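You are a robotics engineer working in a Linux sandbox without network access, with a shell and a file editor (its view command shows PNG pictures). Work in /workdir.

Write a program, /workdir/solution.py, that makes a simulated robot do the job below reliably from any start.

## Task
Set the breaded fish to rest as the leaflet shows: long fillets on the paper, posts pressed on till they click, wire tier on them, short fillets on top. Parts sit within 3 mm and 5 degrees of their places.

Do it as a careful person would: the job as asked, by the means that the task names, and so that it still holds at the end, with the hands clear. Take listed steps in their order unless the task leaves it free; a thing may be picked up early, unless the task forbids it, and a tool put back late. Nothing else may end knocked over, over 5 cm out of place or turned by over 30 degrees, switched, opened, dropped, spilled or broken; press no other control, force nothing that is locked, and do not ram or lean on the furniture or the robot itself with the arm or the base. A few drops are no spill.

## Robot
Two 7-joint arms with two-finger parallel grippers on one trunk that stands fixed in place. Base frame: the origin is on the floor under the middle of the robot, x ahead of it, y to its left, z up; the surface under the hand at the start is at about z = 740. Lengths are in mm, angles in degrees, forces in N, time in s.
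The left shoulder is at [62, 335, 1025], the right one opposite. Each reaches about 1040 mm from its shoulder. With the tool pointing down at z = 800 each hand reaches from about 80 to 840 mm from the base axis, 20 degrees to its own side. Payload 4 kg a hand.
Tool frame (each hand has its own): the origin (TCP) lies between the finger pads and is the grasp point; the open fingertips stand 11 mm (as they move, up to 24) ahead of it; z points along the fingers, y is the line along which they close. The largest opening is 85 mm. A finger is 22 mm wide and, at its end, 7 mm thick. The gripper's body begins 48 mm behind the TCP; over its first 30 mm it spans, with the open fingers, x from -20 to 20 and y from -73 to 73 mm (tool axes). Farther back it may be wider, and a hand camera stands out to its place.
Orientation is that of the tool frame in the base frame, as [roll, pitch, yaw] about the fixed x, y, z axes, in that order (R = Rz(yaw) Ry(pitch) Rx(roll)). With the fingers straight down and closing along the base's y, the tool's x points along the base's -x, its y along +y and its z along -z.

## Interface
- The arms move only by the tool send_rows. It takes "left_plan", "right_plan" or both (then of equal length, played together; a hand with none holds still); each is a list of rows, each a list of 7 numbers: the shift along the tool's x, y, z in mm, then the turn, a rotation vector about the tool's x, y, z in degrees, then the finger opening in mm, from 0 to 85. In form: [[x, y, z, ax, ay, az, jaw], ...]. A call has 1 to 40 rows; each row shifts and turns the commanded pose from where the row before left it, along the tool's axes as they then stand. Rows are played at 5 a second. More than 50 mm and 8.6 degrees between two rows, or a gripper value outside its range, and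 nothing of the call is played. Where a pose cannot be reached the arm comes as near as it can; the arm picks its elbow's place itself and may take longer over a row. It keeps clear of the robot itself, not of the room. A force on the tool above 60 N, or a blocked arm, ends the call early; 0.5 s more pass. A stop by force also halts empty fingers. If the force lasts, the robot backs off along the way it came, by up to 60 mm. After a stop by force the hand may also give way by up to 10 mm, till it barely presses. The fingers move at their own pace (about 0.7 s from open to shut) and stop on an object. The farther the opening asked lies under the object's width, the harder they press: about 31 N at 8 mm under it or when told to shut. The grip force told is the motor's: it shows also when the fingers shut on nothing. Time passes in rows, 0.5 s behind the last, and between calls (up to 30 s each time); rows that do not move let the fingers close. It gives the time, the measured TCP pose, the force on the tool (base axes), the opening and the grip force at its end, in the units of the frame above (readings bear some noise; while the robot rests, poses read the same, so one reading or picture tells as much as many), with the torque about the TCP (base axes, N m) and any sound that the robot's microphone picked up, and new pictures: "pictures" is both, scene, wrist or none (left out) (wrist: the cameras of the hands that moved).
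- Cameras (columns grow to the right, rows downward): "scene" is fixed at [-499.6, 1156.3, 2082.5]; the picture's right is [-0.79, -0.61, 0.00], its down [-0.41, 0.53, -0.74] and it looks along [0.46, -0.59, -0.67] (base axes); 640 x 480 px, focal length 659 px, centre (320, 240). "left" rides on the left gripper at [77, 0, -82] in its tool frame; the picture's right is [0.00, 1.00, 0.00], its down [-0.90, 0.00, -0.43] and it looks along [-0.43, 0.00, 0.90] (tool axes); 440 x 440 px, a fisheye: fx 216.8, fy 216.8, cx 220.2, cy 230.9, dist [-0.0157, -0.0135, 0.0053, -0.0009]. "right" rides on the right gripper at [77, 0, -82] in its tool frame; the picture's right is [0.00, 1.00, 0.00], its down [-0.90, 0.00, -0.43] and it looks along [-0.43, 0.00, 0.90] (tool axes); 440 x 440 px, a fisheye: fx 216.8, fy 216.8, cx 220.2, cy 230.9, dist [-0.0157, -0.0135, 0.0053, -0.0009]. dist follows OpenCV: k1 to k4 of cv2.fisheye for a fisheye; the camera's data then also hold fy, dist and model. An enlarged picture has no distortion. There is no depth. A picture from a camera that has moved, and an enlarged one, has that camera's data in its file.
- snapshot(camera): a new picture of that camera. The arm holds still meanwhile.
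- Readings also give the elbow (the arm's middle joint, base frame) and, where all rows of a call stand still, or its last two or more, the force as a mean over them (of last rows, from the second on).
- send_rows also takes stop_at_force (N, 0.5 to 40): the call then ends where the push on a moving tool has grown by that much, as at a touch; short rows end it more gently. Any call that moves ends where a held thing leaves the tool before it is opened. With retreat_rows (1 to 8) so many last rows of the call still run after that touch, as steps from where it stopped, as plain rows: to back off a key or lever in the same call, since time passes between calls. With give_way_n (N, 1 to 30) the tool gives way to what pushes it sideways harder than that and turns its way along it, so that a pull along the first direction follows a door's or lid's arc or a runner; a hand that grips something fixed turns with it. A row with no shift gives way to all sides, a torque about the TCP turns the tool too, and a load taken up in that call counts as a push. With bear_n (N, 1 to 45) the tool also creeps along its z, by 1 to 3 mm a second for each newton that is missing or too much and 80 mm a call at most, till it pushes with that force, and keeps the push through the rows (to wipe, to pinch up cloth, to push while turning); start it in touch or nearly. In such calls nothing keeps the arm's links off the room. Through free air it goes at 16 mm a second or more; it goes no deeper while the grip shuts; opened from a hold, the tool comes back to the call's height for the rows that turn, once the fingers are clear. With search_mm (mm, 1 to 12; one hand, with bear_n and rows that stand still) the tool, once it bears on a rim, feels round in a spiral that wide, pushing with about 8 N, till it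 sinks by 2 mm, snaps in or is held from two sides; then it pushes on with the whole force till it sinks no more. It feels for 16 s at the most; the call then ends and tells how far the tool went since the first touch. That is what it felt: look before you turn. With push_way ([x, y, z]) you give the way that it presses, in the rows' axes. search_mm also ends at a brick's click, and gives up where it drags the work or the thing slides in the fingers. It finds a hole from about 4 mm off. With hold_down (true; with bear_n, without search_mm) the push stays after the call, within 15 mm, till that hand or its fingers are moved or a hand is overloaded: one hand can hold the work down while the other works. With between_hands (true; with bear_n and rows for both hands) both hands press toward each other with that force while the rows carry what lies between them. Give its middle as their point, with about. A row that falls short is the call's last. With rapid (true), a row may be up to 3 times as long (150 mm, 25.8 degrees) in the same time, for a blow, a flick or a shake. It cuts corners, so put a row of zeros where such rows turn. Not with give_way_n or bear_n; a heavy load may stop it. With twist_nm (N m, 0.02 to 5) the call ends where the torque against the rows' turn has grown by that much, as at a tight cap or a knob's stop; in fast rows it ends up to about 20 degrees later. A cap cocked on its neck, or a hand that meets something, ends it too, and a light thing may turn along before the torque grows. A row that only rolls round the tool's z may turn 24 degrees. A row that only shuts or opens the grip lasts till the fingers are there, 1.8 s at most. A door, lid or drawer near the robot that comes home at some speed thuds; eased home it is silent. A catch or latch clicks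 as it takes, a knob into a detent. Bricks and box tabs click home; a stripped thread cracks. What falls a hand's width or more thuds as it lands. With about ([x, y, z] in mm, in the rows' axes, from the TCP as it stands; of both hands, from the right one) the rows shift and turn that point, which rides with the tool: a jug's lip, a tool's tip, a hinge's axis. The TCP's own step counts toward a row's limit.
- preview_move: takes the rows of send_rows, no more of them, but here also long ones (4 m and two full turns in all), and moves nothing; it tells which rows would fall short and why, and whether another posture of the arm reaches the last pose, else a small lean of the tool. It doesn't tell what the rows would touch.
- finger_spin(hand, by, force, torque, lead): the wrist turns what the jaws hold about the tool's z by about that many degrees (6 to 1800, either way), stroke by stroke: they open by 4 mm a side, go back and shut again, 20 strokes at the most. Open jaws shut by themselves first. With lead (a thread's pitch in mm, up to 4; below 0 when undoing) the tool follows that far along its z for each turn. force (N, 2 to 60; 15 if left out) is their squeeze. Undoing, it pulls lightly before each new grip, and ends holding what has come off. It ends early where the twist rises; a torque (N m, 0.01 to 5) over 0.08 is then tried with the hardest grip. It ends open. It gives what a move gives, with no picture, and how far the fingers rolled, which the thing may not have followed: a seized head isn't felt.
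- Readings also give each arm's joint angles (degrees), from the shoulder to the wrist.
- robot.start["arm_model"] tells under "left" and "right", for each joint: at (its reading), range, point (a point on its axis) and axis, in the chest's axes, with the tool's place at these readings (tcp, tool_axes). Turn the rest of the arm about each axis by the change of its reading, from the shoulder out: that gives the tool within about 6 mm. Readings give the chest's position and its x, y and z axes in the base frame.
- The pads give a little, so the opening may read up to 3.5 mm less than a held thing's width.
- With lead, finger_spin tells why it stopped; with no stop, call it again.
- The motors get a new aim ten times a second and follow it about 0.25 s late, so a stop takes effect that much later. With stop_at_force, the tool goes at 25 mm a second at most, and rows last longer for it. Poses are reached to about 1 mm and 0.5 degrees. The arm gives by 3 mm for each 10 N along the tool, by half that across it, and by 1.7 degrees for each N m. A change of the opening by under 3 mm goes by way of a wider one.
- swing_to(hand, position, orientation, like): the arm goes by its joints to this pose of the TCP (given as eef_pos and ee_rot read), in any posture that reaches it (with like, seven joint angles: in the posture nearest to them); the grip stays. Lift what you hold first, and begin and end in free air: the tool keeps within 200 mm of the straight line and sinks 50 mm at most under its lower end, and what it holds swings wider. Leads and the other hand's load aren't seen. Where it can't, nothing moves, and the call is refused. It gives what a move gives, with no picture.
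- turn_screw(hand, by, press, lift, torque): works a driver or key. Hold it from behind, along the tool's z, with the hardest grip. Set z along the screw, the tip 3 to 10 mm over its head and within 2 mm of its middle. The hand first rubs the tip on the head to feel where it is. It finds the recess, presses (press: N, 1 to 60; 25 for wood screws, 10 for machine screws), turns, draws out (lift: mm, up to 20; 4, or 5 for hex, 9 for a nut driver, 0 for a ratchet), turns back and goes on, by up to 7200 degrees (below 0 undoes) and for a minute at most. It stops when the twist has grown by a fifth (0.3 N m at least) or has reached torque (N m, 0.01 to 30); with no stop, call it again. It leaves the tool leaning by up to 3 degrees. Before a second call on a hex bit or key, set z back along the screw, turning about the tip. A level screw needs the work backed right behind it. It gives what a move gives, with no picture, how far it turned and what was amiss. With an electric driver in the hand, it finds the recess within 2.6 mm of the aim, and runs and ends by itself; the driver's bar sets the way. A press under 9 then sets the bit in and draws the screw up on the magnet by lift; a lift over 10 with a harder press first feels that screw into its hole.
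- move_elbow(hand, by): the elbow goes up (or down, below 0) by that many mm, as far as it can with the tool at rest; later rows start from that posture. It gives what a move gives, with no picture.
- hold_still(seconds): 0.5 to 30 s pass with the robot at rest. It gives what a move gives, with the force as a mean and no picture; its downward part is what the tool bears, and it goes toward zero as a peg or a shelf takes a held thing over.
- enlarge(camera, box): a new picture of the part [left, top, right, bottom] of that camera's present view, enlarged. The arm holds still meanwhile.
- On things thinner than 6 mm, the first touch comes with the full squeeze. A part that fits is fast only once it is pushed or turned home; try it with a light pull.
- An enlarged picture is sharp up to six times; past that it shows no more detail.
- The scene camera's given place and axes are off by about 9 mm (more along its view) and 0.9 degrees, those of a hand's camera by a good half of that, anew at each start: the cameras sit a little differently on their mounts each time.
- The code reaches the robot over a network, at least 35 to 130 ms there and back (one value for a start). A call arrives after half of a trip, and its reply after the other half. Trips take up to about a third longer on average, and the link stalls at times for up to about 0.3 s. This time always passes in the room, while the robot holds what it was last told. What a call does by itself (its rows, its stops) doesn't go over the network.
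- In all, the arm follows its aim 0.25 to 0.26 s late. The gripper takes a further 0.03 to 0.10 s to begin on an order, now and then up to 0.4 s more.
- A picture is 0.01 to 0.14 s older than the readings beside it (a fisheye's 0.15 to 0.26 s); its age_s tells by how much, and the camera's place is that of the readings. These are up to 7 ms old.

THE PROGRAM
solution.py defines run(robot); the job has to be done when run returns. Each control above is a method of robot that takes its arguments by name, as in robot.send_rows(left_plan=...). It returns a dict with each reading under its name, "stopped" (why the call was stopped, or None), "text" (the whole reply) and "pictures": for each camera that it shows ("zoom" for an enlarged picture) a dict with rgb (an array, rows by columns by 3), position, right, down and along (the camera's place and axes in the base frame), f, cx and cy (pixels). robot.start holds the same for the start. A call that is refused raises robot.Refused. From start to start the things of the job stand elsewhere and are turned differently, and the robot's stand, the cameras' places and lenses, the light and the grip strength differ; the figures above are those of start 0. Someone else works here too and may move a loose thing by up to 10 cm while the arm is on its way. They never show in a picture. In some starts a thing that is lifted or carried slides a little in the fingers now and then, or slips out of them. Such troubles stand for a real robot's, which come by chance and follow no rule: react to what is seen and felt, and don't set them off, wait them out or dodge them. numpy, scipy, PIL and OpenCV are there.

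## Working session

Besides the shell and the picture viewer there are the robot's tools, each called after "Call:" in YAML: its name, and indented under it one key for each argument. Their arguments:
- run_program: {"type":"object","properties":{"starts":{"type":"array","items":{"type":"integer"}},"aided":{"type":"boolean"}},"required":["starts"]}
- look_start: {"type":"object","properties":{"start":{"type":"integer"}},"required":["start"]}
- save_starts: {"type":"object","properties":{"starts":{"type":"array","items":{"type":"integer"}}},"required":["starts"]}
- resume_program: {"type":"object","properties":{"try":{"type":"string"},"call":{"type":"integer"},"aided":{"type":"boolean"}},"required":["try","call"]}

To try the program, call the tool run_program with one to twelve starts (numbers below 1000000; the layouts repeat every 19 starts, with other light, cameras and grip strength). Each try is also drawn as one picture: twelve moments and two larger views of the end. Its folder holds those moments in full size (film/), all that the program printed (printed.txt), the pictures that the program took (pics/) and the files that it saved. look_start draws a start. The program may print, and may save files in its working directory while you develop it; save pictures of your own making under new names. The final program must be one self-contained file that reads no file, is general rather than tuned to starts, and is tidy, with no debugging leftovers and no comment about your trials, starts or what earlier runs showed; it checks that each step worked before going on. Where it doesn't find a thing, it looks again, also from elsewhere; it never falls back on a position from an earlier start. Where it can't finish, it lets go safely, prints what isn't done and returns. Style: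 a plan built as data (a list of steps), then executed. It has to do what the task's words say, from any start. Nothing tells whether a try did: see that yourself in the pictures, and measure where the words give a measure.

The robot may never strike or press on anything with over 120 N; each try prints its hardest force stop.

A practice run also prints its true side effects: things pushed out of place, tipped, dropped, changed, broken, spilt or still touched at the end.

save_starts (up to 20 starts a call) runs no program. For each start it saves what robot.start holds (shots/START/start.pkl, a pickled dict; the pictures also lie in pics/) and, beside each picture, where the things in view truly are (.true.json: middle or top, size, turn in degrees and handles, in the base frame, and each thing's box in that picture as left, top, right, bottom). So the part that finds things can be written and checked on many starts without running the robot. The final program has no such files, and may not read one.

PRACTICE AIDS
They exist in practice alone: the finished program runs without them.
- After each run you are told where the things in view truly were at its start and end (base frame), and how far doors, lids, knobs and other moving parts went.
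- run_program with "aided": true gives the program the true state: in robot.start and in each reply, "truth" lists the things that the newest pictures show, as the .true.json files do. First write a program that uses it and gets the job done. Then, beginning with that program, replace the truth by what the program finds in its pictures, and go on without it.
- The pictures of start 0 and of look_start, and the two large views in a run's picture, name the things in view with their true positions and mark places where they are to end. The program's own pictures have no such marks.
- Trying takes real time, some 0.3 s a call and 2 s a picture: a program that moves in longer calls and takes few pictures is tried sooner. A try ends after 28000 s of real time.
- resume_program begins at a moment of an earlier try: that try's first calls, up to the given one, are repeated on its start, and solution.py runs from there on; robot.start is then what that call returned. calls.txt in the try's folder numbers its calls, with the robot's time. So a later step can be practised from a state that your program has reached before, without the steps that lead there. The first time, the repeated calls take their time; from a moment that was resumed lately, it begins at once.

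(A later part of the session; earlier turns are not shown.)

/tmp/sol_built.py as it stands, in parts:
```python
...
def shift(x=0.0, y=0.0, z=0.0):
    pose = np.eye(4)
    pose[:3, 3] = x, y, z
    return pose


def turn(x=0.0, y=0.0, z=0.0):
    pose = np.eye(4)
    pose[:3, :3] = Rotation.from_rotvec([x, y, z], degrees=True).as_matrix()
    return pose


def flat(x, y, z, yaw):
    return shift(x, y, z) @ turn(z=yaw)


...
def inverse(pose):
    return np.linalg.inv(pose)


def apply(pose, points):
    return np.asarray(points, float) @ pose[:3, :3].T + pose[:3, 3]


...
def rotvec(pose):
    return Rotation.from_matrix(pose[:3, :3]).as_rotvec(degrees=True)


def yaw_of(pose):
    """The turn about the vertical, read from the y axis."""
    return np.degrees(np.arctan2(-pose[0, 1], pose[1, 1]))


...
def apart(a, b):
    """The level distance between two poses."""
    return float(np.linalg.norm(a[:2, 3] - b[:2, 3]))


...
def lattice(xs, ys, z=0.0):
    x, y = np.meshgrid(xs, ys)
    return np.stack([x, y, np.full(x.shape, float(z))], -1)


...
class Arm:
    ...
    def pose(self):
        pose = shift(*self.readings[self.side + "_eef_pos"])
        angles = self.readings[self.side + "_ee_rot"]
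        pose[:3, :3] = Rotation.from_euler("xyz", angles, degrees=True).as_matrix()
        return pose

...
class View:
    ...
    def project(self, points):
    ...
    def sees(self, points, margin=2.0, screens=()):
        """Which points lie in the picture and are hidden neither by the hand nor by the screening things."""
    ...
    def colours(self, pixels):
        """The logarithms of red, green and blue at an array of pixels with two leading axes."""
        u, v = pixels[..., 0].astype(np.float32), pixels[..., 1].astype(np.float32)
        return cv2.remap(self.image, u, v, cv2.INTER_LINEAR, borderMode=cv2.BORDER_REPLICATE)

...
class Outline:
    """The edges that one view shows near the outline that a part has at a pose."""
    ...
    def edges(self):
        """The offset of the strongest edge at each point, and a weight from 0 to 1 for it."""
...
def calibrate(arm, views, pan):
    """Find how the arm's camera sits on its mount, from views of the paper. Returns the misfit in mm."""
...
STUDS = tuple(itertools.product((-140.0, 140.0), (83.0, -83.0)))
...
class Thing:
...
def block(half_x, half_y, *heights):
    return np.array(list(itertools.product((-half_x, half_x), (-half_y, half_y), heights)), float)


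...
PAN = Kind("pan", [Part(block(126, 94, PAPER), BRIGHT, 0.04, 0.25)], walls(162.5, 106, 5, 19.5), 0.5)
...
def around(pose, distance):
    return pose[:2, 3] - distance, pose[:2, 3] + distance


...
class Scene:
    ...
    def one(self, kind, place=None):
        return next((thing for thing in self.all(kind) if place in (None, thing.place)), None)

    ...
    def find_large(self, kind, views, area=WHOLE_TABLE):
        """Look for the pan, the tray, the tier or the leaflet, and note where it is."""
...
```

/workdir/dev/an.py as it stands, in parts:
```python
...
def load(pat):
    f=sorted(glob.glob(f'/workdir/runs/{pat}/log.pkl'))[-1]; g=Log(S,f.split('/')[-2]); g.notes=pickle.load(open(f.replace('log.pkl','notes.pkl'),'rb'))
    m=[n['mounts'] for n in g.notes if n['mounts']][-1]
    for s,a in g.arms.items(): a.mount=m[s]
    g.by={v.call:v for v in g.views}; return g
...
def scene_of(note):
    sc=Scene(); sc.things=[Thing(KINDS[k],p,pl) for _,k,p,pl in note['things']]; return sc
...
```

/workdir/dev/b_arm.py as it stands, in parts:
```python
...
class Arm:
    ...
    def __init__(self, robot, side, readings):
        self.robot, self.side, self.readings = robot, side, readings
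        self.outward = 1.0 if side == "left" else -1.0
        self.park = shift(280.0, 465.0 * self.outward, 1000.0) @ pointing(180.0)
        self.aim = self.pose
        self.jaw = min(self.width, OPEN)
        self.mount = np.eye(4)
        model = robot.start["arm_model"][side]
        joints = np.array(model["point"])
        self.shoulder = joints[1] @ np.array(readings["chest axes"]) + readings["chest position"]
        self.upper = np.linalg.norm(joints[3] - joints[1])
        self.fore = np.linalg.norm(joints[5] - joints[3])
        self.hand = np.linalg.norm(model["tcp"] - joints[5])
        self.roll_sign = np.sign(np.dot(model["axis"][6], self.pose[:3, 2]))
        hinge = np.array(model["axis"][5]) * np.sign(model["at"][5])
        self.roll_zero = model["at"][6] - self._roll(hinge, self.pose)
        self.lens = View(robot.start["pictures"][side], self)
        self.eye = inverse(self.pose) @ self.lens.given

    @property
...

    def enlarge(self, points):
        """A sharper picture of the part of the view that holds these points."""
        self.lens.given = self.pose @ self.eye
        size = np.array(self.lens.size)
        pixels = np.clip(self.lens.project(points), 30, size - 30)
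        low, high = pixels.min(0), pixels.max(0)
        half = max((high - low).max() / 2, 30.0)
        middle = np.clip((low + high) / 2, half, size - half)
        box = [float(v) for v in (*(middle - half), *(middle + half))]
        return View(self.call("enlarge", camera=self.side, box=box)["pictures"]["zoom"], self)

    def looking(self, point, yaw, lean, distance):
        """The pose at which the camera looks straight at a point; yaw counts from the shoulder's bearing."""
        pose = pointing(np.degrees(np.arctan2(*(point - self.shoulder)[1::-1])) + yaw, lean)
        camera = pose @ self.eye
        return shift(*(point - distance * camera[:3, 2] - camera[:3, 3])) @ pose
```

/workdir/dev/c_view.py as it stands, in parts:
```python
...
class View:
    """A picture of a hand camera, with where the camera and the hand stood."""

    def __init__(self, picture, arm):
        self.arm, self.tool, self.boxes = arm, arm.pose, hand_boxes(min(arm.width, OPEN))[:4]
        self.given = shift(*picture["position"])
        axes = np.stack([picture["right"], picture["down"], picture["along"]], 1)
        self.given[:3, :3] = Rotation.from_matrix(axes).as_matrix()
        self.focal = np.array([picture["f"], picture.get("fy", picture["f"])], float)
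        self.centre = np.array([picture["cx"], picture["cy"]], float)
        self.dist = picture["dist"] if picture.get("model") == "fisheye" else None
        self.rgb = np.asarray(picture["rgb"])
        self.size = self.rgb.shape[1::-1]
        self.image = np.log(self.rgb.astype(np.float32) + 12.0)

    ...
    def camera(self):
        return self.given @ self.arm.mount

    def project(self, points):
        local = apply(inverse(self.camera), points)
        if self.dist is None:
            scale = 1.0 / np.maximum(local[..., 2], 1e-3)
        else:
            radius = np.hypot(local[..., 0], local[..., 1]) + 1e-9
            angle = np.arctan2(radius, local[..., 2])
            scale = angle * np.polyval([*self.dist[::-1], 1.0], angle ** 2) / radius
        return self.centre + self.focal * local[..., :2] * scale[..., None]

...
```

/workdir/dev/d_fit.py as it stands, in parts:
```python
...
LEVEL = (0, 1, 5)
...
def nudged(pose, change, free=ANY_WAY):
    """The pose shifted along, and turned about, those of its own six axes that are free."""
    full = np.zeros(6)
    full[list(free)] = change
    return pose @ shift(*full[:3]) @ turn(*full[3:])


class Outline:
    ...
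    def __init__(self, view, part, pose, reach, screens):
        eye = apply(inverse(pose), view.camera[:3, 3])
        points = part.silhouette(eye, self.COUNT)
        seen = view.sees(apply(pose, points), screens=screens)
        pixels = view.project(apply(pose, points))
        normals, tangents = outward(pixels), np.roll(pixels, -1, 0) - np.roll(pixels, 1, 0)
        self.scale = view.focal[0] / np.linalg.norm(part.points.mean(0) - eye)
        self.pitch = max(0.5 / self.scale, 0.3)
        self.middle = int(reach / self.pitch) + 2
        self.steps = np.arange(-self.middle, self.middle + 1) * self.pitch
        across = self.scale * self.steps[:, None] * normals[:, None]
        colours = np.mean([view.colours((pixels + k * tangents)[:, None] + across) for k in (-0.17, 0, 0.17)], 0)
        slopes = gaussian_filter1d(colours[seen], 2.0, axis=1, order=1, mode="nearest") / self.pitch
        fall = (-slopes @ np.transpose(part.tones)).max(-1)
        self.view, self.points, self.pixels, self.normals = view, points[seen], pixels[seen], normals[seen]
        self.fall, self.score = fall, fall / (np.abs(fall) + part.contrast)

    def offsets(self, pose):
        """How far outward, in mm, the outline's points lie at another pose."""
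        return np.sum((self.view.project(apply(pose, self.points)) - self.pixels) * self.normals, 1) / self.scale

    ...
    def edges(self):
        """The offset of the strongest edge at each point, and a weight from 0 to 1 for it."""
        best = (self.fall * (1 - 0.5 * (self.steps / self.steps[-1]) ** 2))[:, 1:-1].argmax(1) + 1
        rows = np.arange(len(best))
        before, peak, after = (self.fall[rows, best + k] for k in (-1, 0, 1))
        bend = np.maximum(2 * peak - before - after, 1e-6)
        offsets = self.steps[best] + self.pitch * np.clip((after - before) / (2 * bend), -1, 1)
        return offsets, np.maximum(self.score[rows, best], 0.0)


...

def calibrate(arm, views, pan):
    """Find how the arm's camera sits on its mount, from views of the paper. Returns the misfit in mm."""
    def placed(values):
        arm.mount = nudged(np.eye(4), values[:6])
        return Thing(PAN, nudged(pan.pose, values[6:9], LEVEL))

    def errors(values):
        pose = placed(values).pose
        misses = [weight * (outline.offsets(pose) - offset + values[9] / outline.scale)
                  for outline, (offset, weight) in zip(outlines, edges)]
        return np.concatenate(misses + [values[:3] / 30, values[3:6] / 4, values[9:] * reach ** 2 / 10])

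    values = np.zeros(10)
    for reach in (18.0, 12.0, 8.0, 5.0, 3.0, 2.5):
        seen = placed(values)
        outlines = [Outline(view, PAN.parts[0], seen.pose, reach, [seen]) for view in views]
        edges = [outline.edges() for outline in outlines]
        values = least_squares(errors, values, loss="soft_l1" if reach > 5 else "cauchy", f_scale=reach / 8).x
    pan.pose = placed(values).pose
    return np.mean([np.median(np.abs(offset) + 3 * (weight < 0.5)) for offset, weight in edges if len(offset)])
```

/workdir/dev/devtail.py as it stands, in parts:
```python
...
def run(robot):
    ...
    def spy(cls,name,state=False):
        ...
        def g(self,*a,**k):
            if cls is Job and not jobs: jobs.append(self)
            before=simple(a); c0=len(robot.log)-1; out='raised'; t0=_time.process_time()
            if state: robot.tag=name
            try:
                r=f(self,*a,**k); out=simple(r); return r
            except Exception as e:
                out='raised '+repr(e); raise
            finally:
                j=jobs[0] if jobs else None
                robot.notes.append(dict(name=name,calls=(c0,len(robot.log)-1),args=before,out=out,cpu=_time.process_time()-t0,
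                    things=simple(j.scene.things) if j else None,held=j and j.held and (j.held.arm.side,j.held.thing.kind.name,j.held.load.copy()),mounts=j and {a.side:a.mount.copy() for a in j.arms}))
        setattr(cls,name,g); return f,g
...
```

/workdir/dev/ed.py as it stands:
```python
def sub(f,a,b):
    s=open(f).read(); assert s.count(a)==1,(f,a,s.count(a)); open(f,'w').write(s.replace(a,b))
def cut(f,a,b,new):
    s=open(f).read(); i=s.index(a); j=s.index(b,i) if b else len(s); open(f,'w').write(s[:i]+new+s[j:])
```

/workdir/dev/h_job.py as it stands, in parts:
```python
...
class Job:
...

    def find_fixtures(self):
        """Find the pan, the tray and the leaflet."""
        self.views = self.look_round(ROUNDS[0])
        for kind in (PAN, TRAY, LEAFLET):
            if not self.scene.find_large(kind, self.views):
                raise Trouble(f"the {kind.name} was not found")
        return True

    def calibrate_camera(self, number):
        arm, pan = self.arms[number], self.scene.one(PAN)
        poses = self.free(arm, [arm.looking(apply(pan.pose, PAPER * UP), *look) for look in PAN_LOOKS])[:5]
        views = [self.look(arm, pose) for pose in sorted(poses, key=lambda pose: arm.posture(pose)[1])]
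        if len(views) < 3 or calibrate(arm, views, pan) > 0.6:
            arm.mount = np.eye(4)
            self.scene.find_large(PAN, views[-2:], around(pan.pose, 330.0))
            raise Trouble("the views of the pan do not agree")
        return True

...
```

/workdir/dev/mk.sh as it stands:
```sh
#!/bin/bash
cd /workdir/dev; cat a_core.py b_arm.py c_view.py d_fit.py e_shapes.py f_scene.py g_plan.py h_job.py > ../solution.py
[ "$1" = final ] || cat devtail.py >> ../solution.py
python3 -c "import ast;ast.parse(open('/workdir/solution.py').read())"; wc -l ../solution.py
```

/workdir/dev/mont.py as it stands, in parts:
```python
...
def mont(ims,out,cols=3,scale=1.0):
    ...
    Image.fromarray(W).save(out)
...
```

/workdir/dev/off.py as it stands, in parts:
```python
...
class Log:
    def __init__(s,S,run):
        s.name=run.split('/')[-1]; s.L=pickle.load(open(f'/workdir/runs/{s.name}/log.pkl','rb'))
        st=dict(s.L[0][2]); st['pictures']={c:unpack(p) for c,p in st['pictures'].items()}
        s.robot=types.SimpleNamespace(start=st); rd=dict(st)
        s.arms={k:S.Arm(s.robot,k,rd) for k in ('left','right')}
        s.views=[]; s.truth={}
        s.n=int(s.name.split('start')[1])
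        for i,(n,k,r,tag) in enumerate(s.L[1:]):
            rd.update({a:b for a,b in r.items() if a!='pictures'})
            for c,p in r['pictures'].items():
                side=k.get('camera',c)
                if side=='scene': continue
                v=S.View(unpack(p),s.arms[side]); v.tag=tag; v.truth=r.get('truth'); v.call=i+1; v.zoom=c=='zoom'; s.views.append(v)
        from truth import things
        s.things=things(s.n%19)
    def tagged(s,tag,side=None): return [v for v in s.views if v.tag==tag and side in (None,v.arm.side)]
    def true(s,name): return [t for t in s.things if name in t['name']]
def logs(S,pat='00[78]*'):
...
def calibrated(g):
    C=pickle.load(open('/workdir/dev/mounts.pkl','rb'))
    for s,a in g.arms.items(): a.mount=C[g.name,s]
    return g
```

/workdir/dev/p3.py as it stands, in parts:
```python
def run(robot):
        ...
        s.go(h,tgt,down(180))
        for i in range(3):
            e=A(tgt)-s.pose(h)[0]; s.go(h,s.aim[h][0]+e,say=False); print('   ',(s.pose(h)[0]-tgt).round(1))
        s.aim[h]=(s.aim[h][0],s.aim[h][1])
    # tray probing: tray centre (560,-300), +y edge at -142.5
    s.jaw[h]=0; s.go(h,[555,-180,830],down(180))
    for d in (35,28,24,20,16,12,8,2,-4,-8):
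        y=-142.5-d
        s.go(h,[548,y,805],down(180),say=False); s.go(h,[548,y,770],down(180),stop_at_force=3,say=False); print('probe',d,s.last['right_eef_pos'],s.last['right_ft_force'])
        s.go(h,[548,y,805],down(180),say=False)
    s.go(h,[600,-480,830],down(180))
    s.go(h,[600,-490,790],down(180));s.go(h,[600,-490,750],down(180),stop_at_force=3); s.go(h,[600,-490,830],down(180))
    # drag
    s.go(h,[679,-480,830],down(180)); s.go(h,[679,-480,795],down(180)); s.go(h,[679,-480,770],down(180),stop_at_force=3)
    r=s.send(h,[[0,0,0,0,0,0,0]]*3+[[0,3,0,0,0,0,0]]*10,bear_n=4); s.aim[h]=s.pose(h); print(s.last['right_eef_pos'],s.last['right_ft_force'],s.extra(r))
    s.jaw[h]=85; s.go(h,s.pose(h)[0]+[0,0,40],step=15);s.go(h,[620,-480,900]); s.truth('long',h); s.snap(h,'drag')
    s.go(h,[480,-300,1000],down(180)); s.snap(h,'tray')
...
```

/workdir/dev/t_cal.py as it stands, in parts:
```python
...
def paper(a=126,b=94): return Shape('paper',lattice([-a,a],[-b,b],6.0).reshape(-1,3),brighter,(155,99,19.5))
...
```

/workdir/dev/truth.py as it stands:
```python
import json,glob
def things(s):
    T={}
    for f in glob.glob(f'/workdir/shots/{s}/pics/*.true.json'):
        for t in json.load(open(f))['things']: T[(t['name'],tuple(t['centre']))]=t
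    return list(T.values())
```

View /workdir/my/a.png

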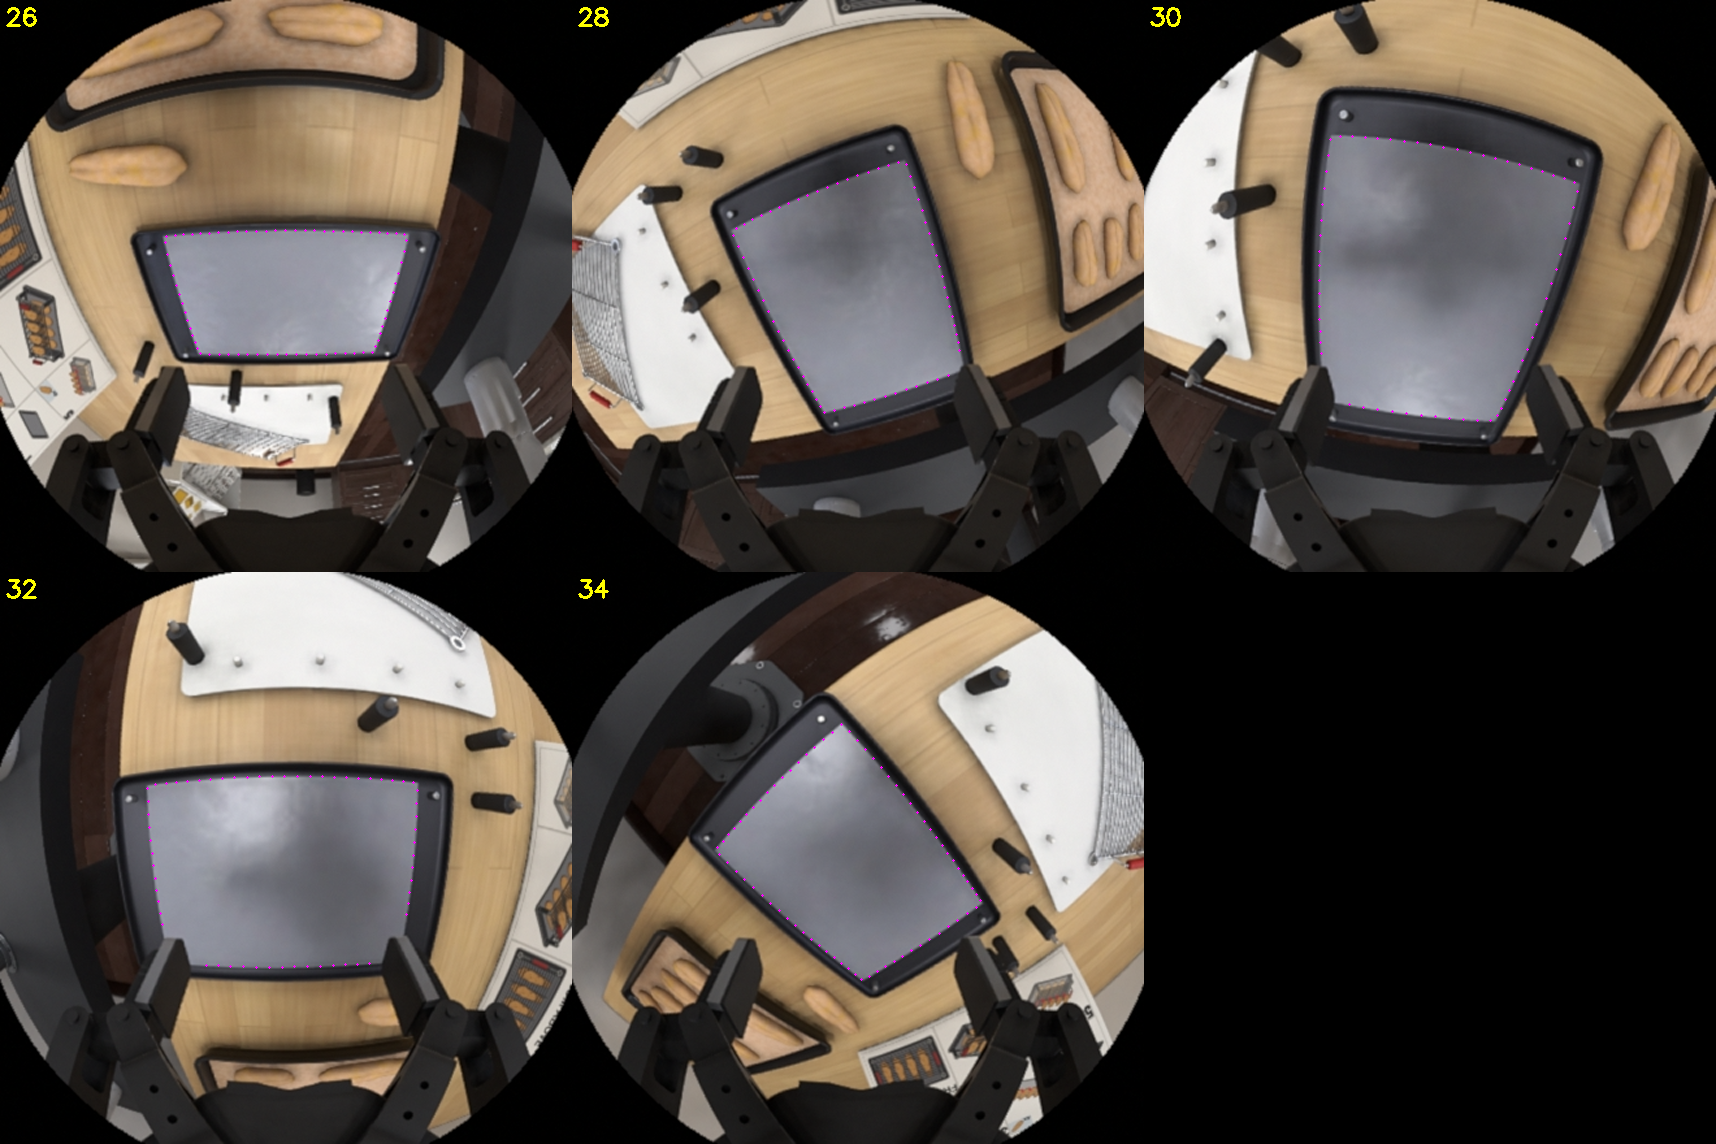

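```bash
cd /workdir/dev; cat > t_b.py <<'E'
from an import *
g=load('010_start51')
n=[n for n in g.notes if n['name']=='find_fixtures'][0]; sc=scene_of(n); pan=sc.one(PAN)
for k in range(2):
  V=g.tagged('calibrate_camera')[5*k:5*k+5]; print(calibrate(V[0].arm,V,pan),V[0].arm.mount[:3,3],rotvec(V[0].arm.mount),pan.pose[:3,3],yaw_of(pan.pose))
  for v in V:
    o=Outline(v,PAN.parts[0],pan.pose,4,[pan]); e,w=o.edges(); p=o.points
    print(v.call,round(o.scale,2),[(round(np.median(e[m]),2),round(np.median(w[m]),2),m.sum()) if m.any() else None for m in (p[:,0]>125.9,p[:,0]<-125.9,p[:,1]>93.9,p[:,1]<-93.9)].__repr__().replace('np.float64','').replace('np.int64',''), g.L[v.call][2]['pictures']['right'].get('age_s'), (v.tool[:3,3]-g.L[v.call-1][2]['right_eef_pos']))
E
python3 t_b.py; cat t_cal3.py
```

```text
0.920691799166051 [-1.05 -5.65  2.56] [-0.25  0.69  0.07] [459.51 139.47 740.  ] -179.44938710448054
26 0.66 [((0.95), (0.81), (13)), ((0.97), (0.81), (13)), None, ((1.31), (0.8), (19))] 0.188 [0. 0. 0.]
28 0.73 [((0.66), (0.81), (13)), ((0.92), (0.8), (18)), ((1.04), (0.76), (19)), ((1.53), (0.79), (20))] 0.188 [0. 0. 0.]
30 0.95 [((0.89), (0.86), (11)), ((0.67), (0.82), (20)), ((0.73), (0.83), (19)), ((0.64), (0.79), (16))] 0.198 [0. 0. 0.]
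32 0.84 [((0.99), (0.78), (12)), ((0.8), (0.84), (11)), ((0.82), (0.8), (14)), ((0.93), (0.84), (23))] 0.181 [0. 0. 0.]
34 0.73 [((0.91), (0.81), (18)), ((1.01), (0.84), (13)), ((0.8), (0.82), (19)), ((1.08), (0.85), (22))] 0.192 [0. 0. 0.]
1.0043524226294545 [-0.82 -5.    2.25] [-0.15  0.66  0.1 ] [459.52 139.41 740.  ] -179.5137351065715
37 0.66 [((1.02), (0.81), (13)), ((1.19), (0.8), (13)), None, ((2.1), (0.81), (19))] 0.174 [0. 0. 0.]
39 0.73 [((0.86), (0.81), (13)), ((0.84), (0.8), (18)), ((1.17), (0.76), (19)), ((1.54), (0.78), (19))] 0.197 [0. 0. 0.]
41 0.95 [((0.87), (0.86), (11)), ((0.74), (0.82), (20)), ((0.82), (0.82), (19)), ((0.82), (0.78), (16))] 0.174 [0. 0. 0.]
43 0.85 [((0.9), (0.77), (12)), ((1.03), (0.84), (12)), ((0.72), (0.81), (14)), ((1.2), (0.83), (23))] 0.196 [0. 0. 0.]
45 0.73 [((1.1), (0.81), (18)), ((1.16), (0.84), (13)), ((0.96), (0.82), (19)), ((1.07), (0.85), (22))] 0.175 [0. 0. 0.]
from t_cal import *
np.set_printoptions(precision=2,suppress=True,linewidth=200)
def calib2(arm,views,pose,lens):
    x=np.zeros(16); sh=paper()
    base=[(v.focal.copy(),v.centre.copy(),list(v.dist)) for v in views]
    def state(x):
        for v,(f,c,d) in zip(views,base):
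            v.focal=f*(1+x[11]/100); v.centre=c+x[12:14]; v.dist=[d[0]+x[14]/100,d[1]+x[15]/100]+d[2:]
        arm.mount=nudged(np.eye(4),x[:6]); return pose@flat(*x[6:10])
    for reach in (14,10,6,4,3,2.5):
        P=state(x); O=[Outline(v,sh,P,reach) for v in views]
        def f(x):
            P=state(x); return np.concatenate([o.errors(P)+x[10]/o.scale for o in O]+[x[:3]/30,x[3:6]/5,x[8:9]/20,x[10:11]/(5 if reach<6 else .05),x[11:]/np.where(np.array(lens)*(reach<6),20,.001)])
        r=least_squares(f,x,loss='soft_l1' if reach>5 else 'cauchy',f_scale=reach/8); x=r.x
    per=[np.median(abs(o.errors(state(x))+x[10]/o.scale)) for o in O]
    state(np.zeros(16))
    return x,np.median(abs(r.fun)),np.array(per)
for g in list(logs(S,'008_start[123][1269]')):
    t=g.true('pan')[0]; pose=flat(*t['centre'][:2],740,t['yaw'])
    for side in ('left','right'):
        V=[v for v in g.views if v.arm.side==side and v.sees(apply(pose,lattice([-126,0,126],[-94,0,94],6)).reshape(-1,3)).mean()>.5 and apart(v.camera,pose)<330]
        for lens in ([0]*5,[1,1,1,0,0],[1]*5):
            x,m,per=calib2(g.arms[side],V,pose,lens)
            print(g.name[4:],side[0],len(V),x[:6],x[6:10],x[10:],round(m,3))
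```

```bash
cd /workdir/dev; cat > t_b.py <<'E'
from an import *
for g in list(logs(S,'00[89]*')):
    t=g.true('pan')[0]; pose=flat(*t['centre'][:2],740,t['yaw']); out=[]
    for side in ('left','right'):
        V=[v for v in g.views if v.tag in('calib','survey') and v.arm.side==side and v.sees(apply(pose,lattice([-126,0,126],[-94,0,94],6)).reshape(-1,3)).mean()>.5 and apart(v.camera,pose)<330]
        if len(V)<3: continue
        pan=Thing(PAN,pose); m=calibrate(g.arms[side],V,pan); d=inverse(pose)@pan.pose
        out.append(f'{side[0]} {len(V)} {m:.2f} {d[:2,3]} {yaw_of(d):.2f}')
    print(g.name,*out)
g=load('010_start51')
n=[n for n in g.notes if n['name']=='find_fixtures'][0]; sc=scene_of(n); pan=sc.one(PAN)
V=g.tagged('calibrate_camera')[:5]; calibrate(V[0].arm,V,pan)
ims=[]
for v in V[2:4]:
  for z in (6,):
    xs,ys=np.arange(-175,175,.4),np.arange(-120,120,.4)
    im=np.clip((np.exp(v.colours(v.project(apply(pan.pose,lattice(xs,ys,z)))))-12)*2,0,255).astype('u1')
    for zz in (6,):
      for x,y in STUDS: cv2.circle(im,(int((x+175)/.4),int((y+120)/.4)),14,(255,0,0),1)
    R=v.project(apply(pan.pose,block(162.5,106,19.5)))
    ims.append(im)
mont(ims,'/workdir/my/a.png',2)
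E
python3 t_b.py
```

```text
008_start19 l 9 0.92 [ 0.54 -0.98] -0.04 r 8 0.33 [-0.43 -1.22] 0.01
008_start21 l 10 0.76 [ 0.4  -0.47] -0.05 r 8 0.23 [-0.42 -0.84] 0.03
008_start22 l 9 0.88 [-0.95 -0.18] -0.27 r 7 0.41 [-0.19  0.26] -0.47
008_start25 l 9 0.84 [-0.94 -0.07] -0.05 r 6 0.74 [-1.    0.45] -0.13
008_start26 l 9 0.44 [ 0.08 -0.45] -0.02 r 7 0.50 [ 0.11 -1.16] 0.01
008_start31 l 9 0.83 [-0.49 -0.25] 0.18 r 8 0.21 [ 0.26 -0.57] 0.13
008_start32 l 9 0.63 [-1.11  0.14] 0.35 r 6 0.76 [-0.79  0.86] -0.13
008_start33 l 10 0.25 [0.73 0.65] 0.35 r 6 0.25 [1.01 0.21] 0.07
008_start35 l 9 0.55 [-0.42  0.74] 0.25 r 7 1.21 [0.31 0.64] 0.53
008_start36 l 9 0.70 [-0.26 -0.31] 0.25 r 7 0.37 [-0.31 -0.15] 0.39
009_start19 r 5 0.19 [-0.34 -1.32] 0.11
```

View /workdir/my/a.png

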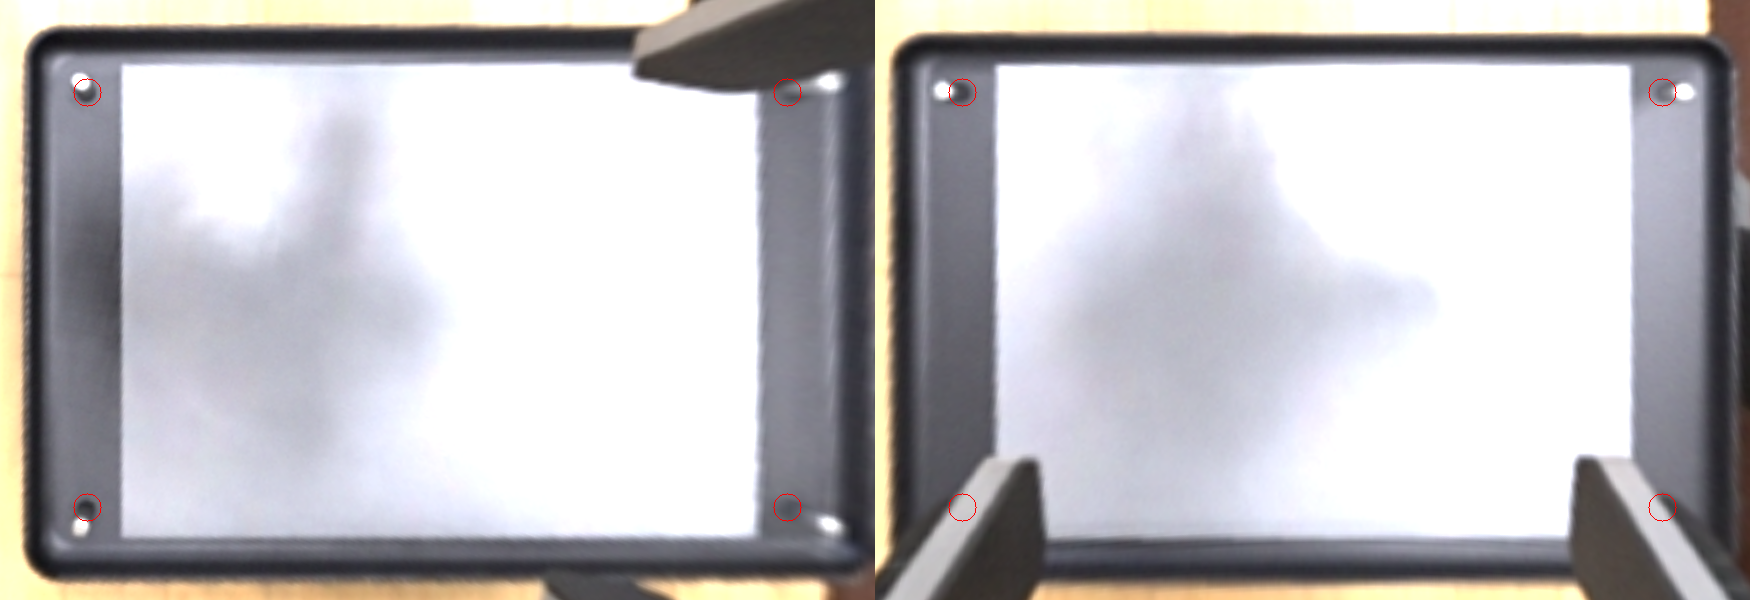

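```bash
cd /workdir/dev; python3 - <<'E'
from ed import *
sub('d_fit.py','''        self.fall, self.score = fall, fall / (np.abs(fall) + part.contrast)
''','''        self.fall, self.score = fall, fall / (np.abs(fall) + part.contrast)
        self.light = np.exp(gaussian_filter1d(colours[seen].mean(-1), 2.0, axis=1, mode="nearest"))
''')
sub('d_fit.py','''        best = (self.fall * (1 - 0.5 * (self.steps / self.steps[-1]) ** 2))[:, 1:-1].argmax(1) + 1
        rows = np.arange(len(best))
        before, peak, after = (self.fall[rows, best + k] for k in (-1, 0, 1))
''','''        rough = (self.fall * (1 - 0.5 * (self.steps / self.steps[-1]) ** 2)).argmax(1)
        linear = self.fall * self.light
        best = (linear * (np.abs(np.arange(len(self.steps)) - rough[:, None]) < 4))[:, 1:-1].argmax(1) + 1
        rows = np.arange(len(best))
        before, peak, after = (linear[rows, best + k] for k in (-1, 0, 1))
''')
sub('d_fit.py','''    pan.pose = placed(values).pose
''','''    pan.pose = placed(values).pose; print('   bias',values[9].round(2),values[:6],end=' ')
''')
E
cat > t_b.py <<'E'
from an import *
for g in list(logs(S,'00[89]*')):
    t=g.true('pan')[0]; pose=flat(*t['centre'][:2],740,t['yaw']); out=[]
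    for side in ('left','right'):
        V=[v for v in g.views if v.tag in('calib','survey') and v.arm.side==side and v.sees(apply(pose,lattice([-126,0,126],[-94,0,94],6)).reshape(-1,3)).mean()>.5 and apart(v.camera,pose)<330]
        if len(V)<3: continue
        pan=Thing(PAN,pose); m=calibrate(g.arms[side],V,pan); d=inverse(pose)@pan.pose
        print(g.name,f'{side[0]} {len(V)} {m:.2f} {d[:2,3]} {yaw_of(d):.2f}')
g=load('010_start51')
n=[n for n in g.notes if n['name']=='find_fixtures'][0]; sc=scene_of(n); pan=sc.one(PAN)
for k in range(4):
  V=g.tagged('calibrate_camera')[5*k:5*k+5]; print(calibrate(V[0].arm,V,pan),pan.pose[:3,3],yaw_of(pan.pose))
for v in V:
    o=Outline(v,PAN.parts[0],pan.pose,4,[pan]); e,w=o.edges(); p=o.points
    print(v.call,round(o.scale,2),[(round(np.median(e[m]),2),m.sum()) if m.any() else None for m in (p[:,0]>125.9,p[:,0]<-125.9,p[:,1]>93.9,p[:,1]<-93.9)].__repr__().replace('np.float64','').replace('np.int64',''))
print({k:v for k,v in g.L[v.call][2]['pictures']['right'].items() if k!='rgb'})
for v in g.views[:14]: 
    e=inverse(v.arm.eye)@inverse(v.tool)@v.given; print(v.arm.side,e[:3,3],rotvec(e))
E
python3 t_b.py
```

```text
   bias 0.0 [-1.15  8.4  -4.17 -0.66 -0.11  0.16] 008_start19 l 9 0.19 [ 0.42 -0.8 ] -0.03
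   bias -0.19 [-3.82 -5.87  1.5  -0.5   0.42 -0.15] 008_start19 r 8 0.31 [-0.45 -1.07] 0.00
   bias -0.01 [-0.58  5.64  4.86  0.19 -0.27  0.26] 008_start21 l 10 0.17 [ 0.38 -0.33] -0.04
   bias -0.24 [-0.92  3.84 11.83 -0.62  0.29 -0.02] 008_start21 r 8 0.34 [-0.45 -0.7 ] -0.00
   bias 0.07 [-5.01  3.81 -2.98 -0.64  0.05 -0.21] 008_start22 l 9 0.17 [-0.96  0.06] -0.25
   bias -0.14 [-2.42  0.81 10.91  0.2   0.26  0.08] 008_start22 r 7 0.22 [-0.21  0.44] -0.38
   bias 0.0 [-0.59  0.88 -5.73  0.07 -0.09 -0.15] 008_start25 l 9 0.14 [-0.95  0.05] 0.00
   bias 0.17 [-5.06 -0.65 -3.53  0.09 -0.2  -0.08] 008_start25 r 6 0.21 [-1.05  0.56] -0.14
   bias -0.16 [-1.56  2.76 -9.13  0.46 -0.24  0.38] 008_start26 l 9 0.25 [ 0.03 -0.36] 0.03
   bias -0.12 [-6.63  4.68 -3.88 -0.13  0.17  0.25] 008_start26 r 7 0.20 [ 0.06 -1.03] 0.01
   bias 0.05 [ 4.03 -2.6   2.41 -0.25  0.09  0.21] 008_start31 l 9 0.30 [-0.57 -0.04] 0.13
   bias -0.21 [ 4.34  2.07 -7.3  -0.02 -0.09 -0.04] 008_start31 r 8 0.30 [ 0.21 -0.37] 0.07
   bias -0.13 [ 0.2   0.34  2.88 -0.04 -0.01 -0.38] 008_start32 l 9 0.19 [-1.21  0.29] 0.33
   bias 0.1 [ -4.57  -0.32 -10.19  -0.52   0.33   0.49] 008_start32 r 6 0.16 [-0.82  0.94] 0.01
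   bias -0.31 [ 3.4  -2.9  -8.49  0.07  0.38  0.13] 008_start33 l 10 0.47 [0.76 0.74] 0.35
   bias -0.23 [-0.49 -3.29 -1.33  0.17  0.52  0.27] 008_start33 r 6 0.27 [1.04 0.31] 0.23
   bias -0.12 [1.08 2.09 9.09 0.13 0.31 0.09] 008_start35 l 9 0.20 [-0.41  0.88] 0.24
   bias 0.15 [-0.71  3.54 -6.58 -0.13  0.08  0.47] 008_start35 r 7 0.21 [0.39 0.81] 0.34
   bias -0.01 [ 2.63 -2.51 -8.46 -0.97  0.33  0.71] 008_start36 l 9 0.17 [-0.26 -0.22] 0.33
   bias -0.16 [ 3.23  1.17  9.6  -0.12 -0.57  0.11] 008_start36 r 7 0.23 [-0.34  0.02] 0.38
   bias -0.3 [-4.59 -5.78  2.04 -0.47  0.56 -0.15] 009_start19 r 5 0.35 [-0.37 -1.18] 0.06
   bias 0.13 [-0.7  -6.17  3.2  -0.34  0.63  0.16] 0.19037380341562232 [459.52 139.36 740.  ] -179.5548282847166
   bias 0.17 [-0.48 -5.51  2.93 -0.24  0.61  0.21] 0.24312476268702338 [459.53 139.31 740.  ] -179.63143600125858
   bias -0.0 [-0.89 -5.21  3.62 -0.17  0.68  0.12] 0.13096358156636054 [459.42 139.25 740.  ] -179.50442770385976
   bias 0.16 [-2.16 -5.44  3.12 -0.23  0.91 -0.32] 0.22193928209471916 [459.46 139.32 740.  ] -179.01334267797347
59 0.66 [((0.1), (13)), ((0.12), (13)), None, ((0.45), (19))]
61 0.73 [((0.13), (13)), ((0.17), (18)), ((0.31), (20)), ((0.47), (19))]
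63 0.96 [((0.17), (11)), ((0.17), (20)), ((0.23), (19)), ((0.17), (16))]
65 0.85 [((0.29), (11)), ((0.25), (12)), ((0.04), (14)), ((0.23), (23))]
67 0.73 [((0.24), (18)), ((0.3), (13)), ((0.13), (19)), ((0.17), (22))]
{'position': array([ 359.3,  222.3, 1015.9]), 'right': array([0.65, 0.76, 0.  ]), 'down': array([ 0.68, -0.59,  0.43]), 'along': array([ 0.33, -0.28, -0.9 ]), 'f': 216.8, 'cx': 220.2, 'cy': 230.9, 'fy': 216.8, 'dist': array([-0.02, -0.01,  0.01, -0.  ]), 'model': 'fisheye', 'age_s': 0.189}
right [ 1.4  -1.18 -0.41] [ 0.22 -0.08 -0.03]
right [ 1.34 -0.92 -0.25] [ 0.17 -0.09 -0.03]
right [ 1.54 -0.54 -0.08] [ 0.14 -0.11 -0.01]
right [ 1.63 -0.89  0.02] [ 0.16 -0.02 -0.  ]
left [ 0.83 -1.66 -0.46] [ 0.19 -0.12  0.02]
left [ 0.4  -1.72 -0.42] [ 0.11 -0.13 -0.03]
left [ 0.3  -1.68 -0.62] [ 0.14 -0.12  0.04]
left [ 0.26 -1.31 -0.54] [ 0.23 -0.05  0.1 ]
left [ 0.41 -1.53 -0.73] [ 0.15 -0.1   0.  ]
left [ 0.41 -1.49 -0.6 ] [ 0.17 -0.1  -0.04]
right [ 0.33 -0.95 -0.6 ] [ 0.1  -0.12 -0.04]
right [ 1.32 -1.36 -0.22] [ 0.14 -0.11  0.04]
right [ 1.29 -0.62 -0.41] [ 0.24  0.02 -0.  ]
right [1.36 0.28 0.23] [0.07 0.04 0.06]
```

```bash
cd /workdir/dev; cat > t_b.py <<'E'
from an import *
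g=load('010_start51')
V=g.tagged('calibrate_camera')
for k in range(5):
  for v in V[k::5]: 
    e=inverse(v.tool)@v.given; r=rotvec(inverse(V[0].arm.eye)@e); print(k,e[:3,3],r,v.tool[:3,3],v.given[:3,3], g.L[v.call][2]['right_ee_rot'])
print(g.L[V[0].call][2]['pictures']['right']['along'].tolist())
print(inverse(V[0].arm.robot and V[0].arm.eye))
E
python3 t_b.py
```

```text
Traceback (most recent call last):
  File "/workdir/dev/t_b.py", line 6, in <module>
    e=inverse(v.tool)@v.given; r=rotvec(inverse(V[0].arm.eye)@e); print(k,e[:3,3],r,v.tool[:3,3],v.given[:3,3], g.L[v.call][2]['right_ee_rot'])
                                                                                                                ~~~~~~~~~~~~~~^^^^^^^^^^^^^^^^
KeyError: 'right_ee_rot'
```

```bash
cd /workdir/dev; cat > t_b.py <<'E'
from an import *
g=load('010_start51')
V=g.tagged('calibrate_camera')
for k in range(5):
  for v in V[k::5]: 
    e=inverse(v.tool)@v.given; r=rotvec(inverse(V[0].arm.eye)@e); print(k,e[:3,3],r,v.tool[:3,3],v.given[:3,3], g.L[v.call-1][2]['right_ee_rot'])
r=g.L[V[0].call][2]; print(r.keys(), r['text'][:600], r['pictures']['right']['along'].tolist())
print(V[0].arm.eye)
E
python3 t_b.py
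```

```text
0 [ 77.52  -0.57 -81.23] [ 0.1  -0.12 -0.04] [460.6  22.1 937.8] [461.  -73.8 996.2] [180.0, 15.0, -90.1]
0 [ 77.72  -0.68 -81.25] [ 0.04 -0.09 -0.  ] [456.7  16.6 938.6] [456.9 -79.6 996.8] [-179.9, 15.1, -90.2]
0 [ 77.76  -0.49 -80.71] [ 0.03 -0.13 -0.04] [456.9  16.7 938.7] [457.  -79.2 996.7] [179.8, 14.9, -90.4]
0 [ 77.57  -0.44 -81.04] [ 0.07 -0.13 -0.04] [456.5  17.3 938.3] [456.1 -78.6 996.5] [-180.0, 15.0, -90.5]
1 [ 77.72   0.42 -80.71] [ 0.14 -0.11  0.04] [493.9 129.3 938.6] [ 559.8  105.  1025.9] [-180.0, -5.1, -19.9]
1 [ 77.56   0.41 -81.13] [ 0.16 -0.08 -0.01] [492.5 122.8 938.4] [ 558.    98.  1026.1] [180.0, -5.1, -20.4]
1 [ 77.59   0.64 -80.72] [ 0.16 -0.1   0.01] [491.1 124.6 939.9] [ 556.6   99.6 1027.2] [179.8, -5.1, -20.6]
1 [ 77.67   0.38 -81.09] [ 0.16 -0.09  0.01] [490.9 125.2 939.1] [ 556.4  100.5 1026.9] [179.7, -5.2, -20.7]
2 [ 77.13   0.39 -81.2 ] [ 0.24  0.02 -0.  ] [483.2 145.9 871.3] [559.3 158.5 952.5] [-179.8, 0.0, 9.9]
2 [ 76.99   0.46 -80.63] [ 0.22 -0.06  0.02] [480.6 140.  872.8] [556.4 151.8 953.7] [-179.9, -0.2, 9.3]
2 [ 77.24   0.94 -81.23] [ 0.2  -0.07  0.01] [481.2 141.3 871.8] [557.3 152.8 953.3] [-179.9, -0.2, 9.4]
2 [ 77.43   0.81 -81.03] [ 0.18 -0.03  0.01] [479.6 140.6 872.3] [555.9 152.  953.6] [-180.0, -0.2, 9.1]
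3 [ 76.05   0.46 -81.01] [0.07 0.04 0.06] [460.2 150.7 902.5] [460.8 211.2 995.7] [-179.9, -10.2, 90.0]
3 [ 76.27   0.6  -80.99] [ 0.14 -0.01  0.04] [458.  144.6 903.1] [459.1 205.8 996. ] [179.9, -9.9, 89.4]
3 [ 76.1    0.5  -80.93] [0.14 0.08 0.04] [458.4 146.2 904. ] [459.9 207.4 996.7] [-179.9, -9.8, 89.2]
3 [ 76.27   0.73 -80.99] [0.08 0.05 0.05] [458.3 146.1 903. ] [459.6 207.3 995.9] [179.8, -9.9, 89.2]
4 [ 76.08  -0.13 -80.93] [0.05 0.04 0.06] [418.7 176.6 935.6] [ 360.4  225.7 1016.4] [-180.0, 0.1, 139.8]
4 [ 76.24  -0.29 -80.6 ] [0.01 0.01 0.01] [417.5 171.8 934.2] [ 359.6  221.4 1014.8] [-180.0, 0.0, 139.2]
4 [ 76.13  -0.47 -80.97] [0.04 0.06 0.07] [418.7 172.5 934.8] [ 360.7  221.6 1015.9] [-179.9, -0.1, 139.5]
4 [ 76.25  -0.14 -80.87] [0.01 0.02 0.09] [417.5 172.6 935.3] [ 359.3  222.3 1015.9] [180.0, 0.2, 139.4]
dict_keys(['stopped', 'text', 'taken', 'truth', 'pictures']) taken [0.0021, 0.6492, -0.7606]
[[  0.    -0.9   -0.43  76.4 ]
 [  1.     0.     0.    -0.9 ]
 [ -0.    -0.43   0.9  -81.1 ]
 [  0.     0.     0.     1.  ]]
```

```bash
cd /workdir/dev; sed -i "s/; print('   bias',values\[9\].round(2),values\[:6\],end=' ')//" d_fit.py; cat > t_b.py <<'E'
from an import *
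for g in list(logs(S,'00[89]*')):
    t=g.true('pan')[0]; pose=flat(*t['centre'][:2],740,t['yaw']); out=[]
    for mode in (0,1):
      for side in ('left','right'):
        V=[v for v in g.views if v.tag in('calib','survey') and v.arm.side==side and v.sees(apply(pose,lattice([-126,0,126],[-94,0,94],6)).reshape(-1,3)).mean()>.5 and apart(v.camera,pose)<330]
        if len(V)<3: continue
        if mode:
            for v in V: v.given=v.tool@v.arm.eye
        pan=Thing(PAN,pose); m=calibrate(g.arms[side],V,pan); d=inverse(pose)@pan.pose
        out.append(f'{side[0]} {m:.2f} {d[:2,3]} {yaw_of(d):5.2f} |')
    print(g.name[4:],*out)
E
python3 t_b.py
```

```text
start19 l 0.19 [ 0.42 -0.8 ] -0.03 | r 0.31 [-0.45 -1.07]  0.00 | l 0.17 [-0.16 -0.08] -0.04 | r 0.35 [-0.36 -0.2 ]  0.08 |
start21 l 0.17 [ 0.38 -0.33] -0.04 | r 0.34 [-0.45 -0.7 ] -0.00 | l 0.18 [-0.19 -0.04] -0.06 | r 0.28 [-0.47 -0.14]  0.03 |
start22 l 0.17 [-0.96  0.06] -0.25 | r 0.22 [-0.21  0.44] -0.38 | l 0.18 [-0.62 -0.31] -0.23 | r 0.23 [-0.52 -0.27] -0.43 |
start25 l 0.14 [-0.95  0.05]  0.00 | r 0.21 [-1.05  0.56] -0.14 | l 0.14 [-0.32 -0.14] -0.09 | r 0.29 [-0.44 -0.06]  0.03 |
start26 l 0.25 [ 0.03 -0.36]  0.03 | r 0.20 [ 0.06 -1.03]  0.01 | l 0.27 [-0.75 -0.36]  0.04 | r 0.20 [-0.81 -0.24]  0.01 |
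start31 l 0.30 [-0.57 -0.04]  0.13 | r 0.30 [ 0.21 -0.37]  0.07 | l 0.23 [-0.43 -0.52]  0.05 | r 0.38 [-0.33 -0.21]  0.04 |
start32 l 0.19 [-1.21  0.29]  0.33 | r 0.16 [-0.82  0.94]  0.01 | l 0.16 [-0.87 -0.11]  0.32 | r 0.41 [-0.66  0.08]  0.22 |
start33 l 0.47 [0.76 0.74]  0.35 | r 0.27 [1.04 0.31]  0.23 | l 0.48 [0.26 0.13]  0.34 | r 0.14 [0.49 0.31]  0.07 |
start35 l 0.20 [-0.41  0.88]  0.24 | r 0.21 [0.39 0.81]  0.34 | l 0.19 [-0.53 -0.07]  0.27 | r 0.43 [-0.58 -0.03]  0.44 |
start36 l 0.17 [-0.26 -0.22]  0.33 | r 0.23 [-0.34  0.02]  0.38 | l 0.18 [ 0.32 -0.15]  0.31 | r 0.22 [ 0.09 -0.25]  0.28 |
start19 r 0.35 [-0.37 -1.18]  0.06 | r 0.42 [-0.25 -0.24]  0.15 |
```

```bash
cd /workdir/dev; cat > t_b.py <<'E'
from an import *
R={m:[] for m in range(4)}
for g in list(logs(S,'008*')):
    t=g.true('pan')[0]; pose=flat(*t['centre'][:2],740,t['yaw']); out=[]
    G={v:v.given.copy() for v in g.views}
    for mode in range(4):
      o=[]
      for side in ('left','right'):
        V=[v for v in g.views if v.tag in('calib','survey') and v.arm.side==side and v.sees(apply(pose,lattice([-126,0,126],[-94,0,94],6)).reshape(-1,3)).mean()>.5 and apart(v.camera,pose)<330]
        for v in V:
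            v.given=G[v].copy(); T=v.tool@v.arm.eye
            if mode in(1,2): v.given[:3,3]=T[:3,3]
            if mode in(1,3): v.given[:3,:3]=T[:3,:3]
        pan=Thing(PAN,pose); m=calibrate(g.arms[side],V,pan); d=inverse(pose)@pan.pose
        r=np.concatenate([Outline(v,PAN.parts[0],pan.pose,2.5,[pan]).edges()[0] for v in V]); o.append([*d[:2,3],yaw_of(d),np.median(abs(r-np.median(r)))])
      o=np.array(o); R[mode].append([*(o[0]-o[1])[:3],o[:,3].mean()])
for m in R: print(m,np.sqrt(np.mean(np.square(R[m]),0)).round(3).tolist())
E
python3 t_b.py
```

```text
0 [0.59, 0.428, 0.132, 0.152]
1 [0.176, 0.151, 0.139, 0.16]
2 [0.121, 0.196, 0.155, 0.159]
3 [0.655, 0.417, 0.139, 0.16]
```

```bash
cd /workdir/dev; python3 - <<'E'
from ed import *
sub('b_arm.py','''        self.mount = np.eye(4)
''','')
sub('b_arm.py','''        self.lens = View(robot.start["pictures"][side], self)
        self.eye = inverse(self.pose) @ self.lens.given
''','''        picture = robot.start["pictures"][side]
        axes = np.stack([picture["right"], picture["down"], picture["along"]], 1)
        camera = shift(*picture["position"]) @ turn(*Rotation.from_matrix(axes).as_rotvec(degrees=True))
        self.eye = inverse(self.pose) @ camera  # the camera's pose in the tool frame
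''')
cut('b_arm.py','    def enlarge(','    def looking(','')
cut('c_view.py','        self.given = shift','        self.rgb =','''        self.focal = np.array([picture["f"], picture["fy"]], float)
        self.centre = np.array([picture["cx"], picture["cy"]], float)
        self.dist = picture["dist"]
''')
sub('c_view.py','return self.given @ self.arm.mount','return self.tool @ self.arm.eye')
cut('c_view.py','        if self.dist is None:','        return self.centre +','''        radius = np.hypot(local[..., 0], local[..., 1]) + 1e-9
        angle = np.arctan2(radius, local[..., 2])
        scale = angle * np.polyval([*self.dist[::-1], 1.0], angle ** 2) / radius
''')
sub('c_view.py','''"""A picture of a hand camera, with where the camera and the hand stood."""''','''"""A fisheye picture of a hand's camera, with where the hand stood."""''')
cut('d_fit.py','def calibrate(',None,'''def calibrate(arm, views, pan):
    """Find how the arm's camera sits on its mount, from views of the paper. False if they disagree."""
    def placed(values):
        arm.eye = nudged(eye, values[:6])
        return Thing(PAN, nudged(pan.pose, values[6:9], LEVEL))

    def errors(values):
        pose = placed(values).pose
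        misses = [weight * (outline.offsets(pose) - offset + values[9] / outline.scale)
                  for outline, (offset, weight) in zip(outlines, edges)]
        return np.concatenate(misses + [values[:3] / 30, values[3:6] / 4, values[9:] * reach ** 2 / 3])

    eye, values = arm.eye, np.zeros(10)
    for reach in (18.0, 12.0, 8.0, 5.0, 3.0, 2.5):
        seen = placed(values)
        outlines = [Outline(view, PAN.parts[0], seen.pose, reach, [seen]) for view in views]
        edges = [outline.edges() for outline in outlines]
        values = least_squares(errors, values, loss="soft_l1" if reach > 5 else "cauchy", f_scale=reach / 8).x
    misfits = [np.median(np.abs(offset) + 3 * (weight < 0.5)) for offset, weight in edges if len(offset) > 20]
    agreed = len(misfits) > 2 and np.percentile(misfits, 75) < 0.9
    pan.pose = placed(values * agreed).pose
    return agreed


''')
sub('h_job.py','''        if len(views) < 3 or calibrate(arm, views, pan) > 0.6:
            arm.mount = np.eye(4)
            self.scene.find_large(PAN, views[-2:], around(pan.pose, 330.0))
''','''        earlier = [view for view in self.views if view.arm is arm and apart(view.camera, pan.pose) < 350.0]
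        if not calibrate(arm, earlier + views, pan):
            self.views = []
            self.scene.find_large(PAN, views[-2:], around(pan.pose, 330.0))
''')
sub('devtail.py','a.mount.copy()','a.eye.copy()')
sub('an.py','a.mount=m[s]','a.eye=m[s]')
sub('off.py',"if side=='scene': continue","if side=='scene' or c=='zoom': continue")
sub('off.py',"a.mount=C[g.name,s]","a.eye=a.eye@C[g.name,s]")
E
./mk.sh
```

```text
1477 ../solution.py
```

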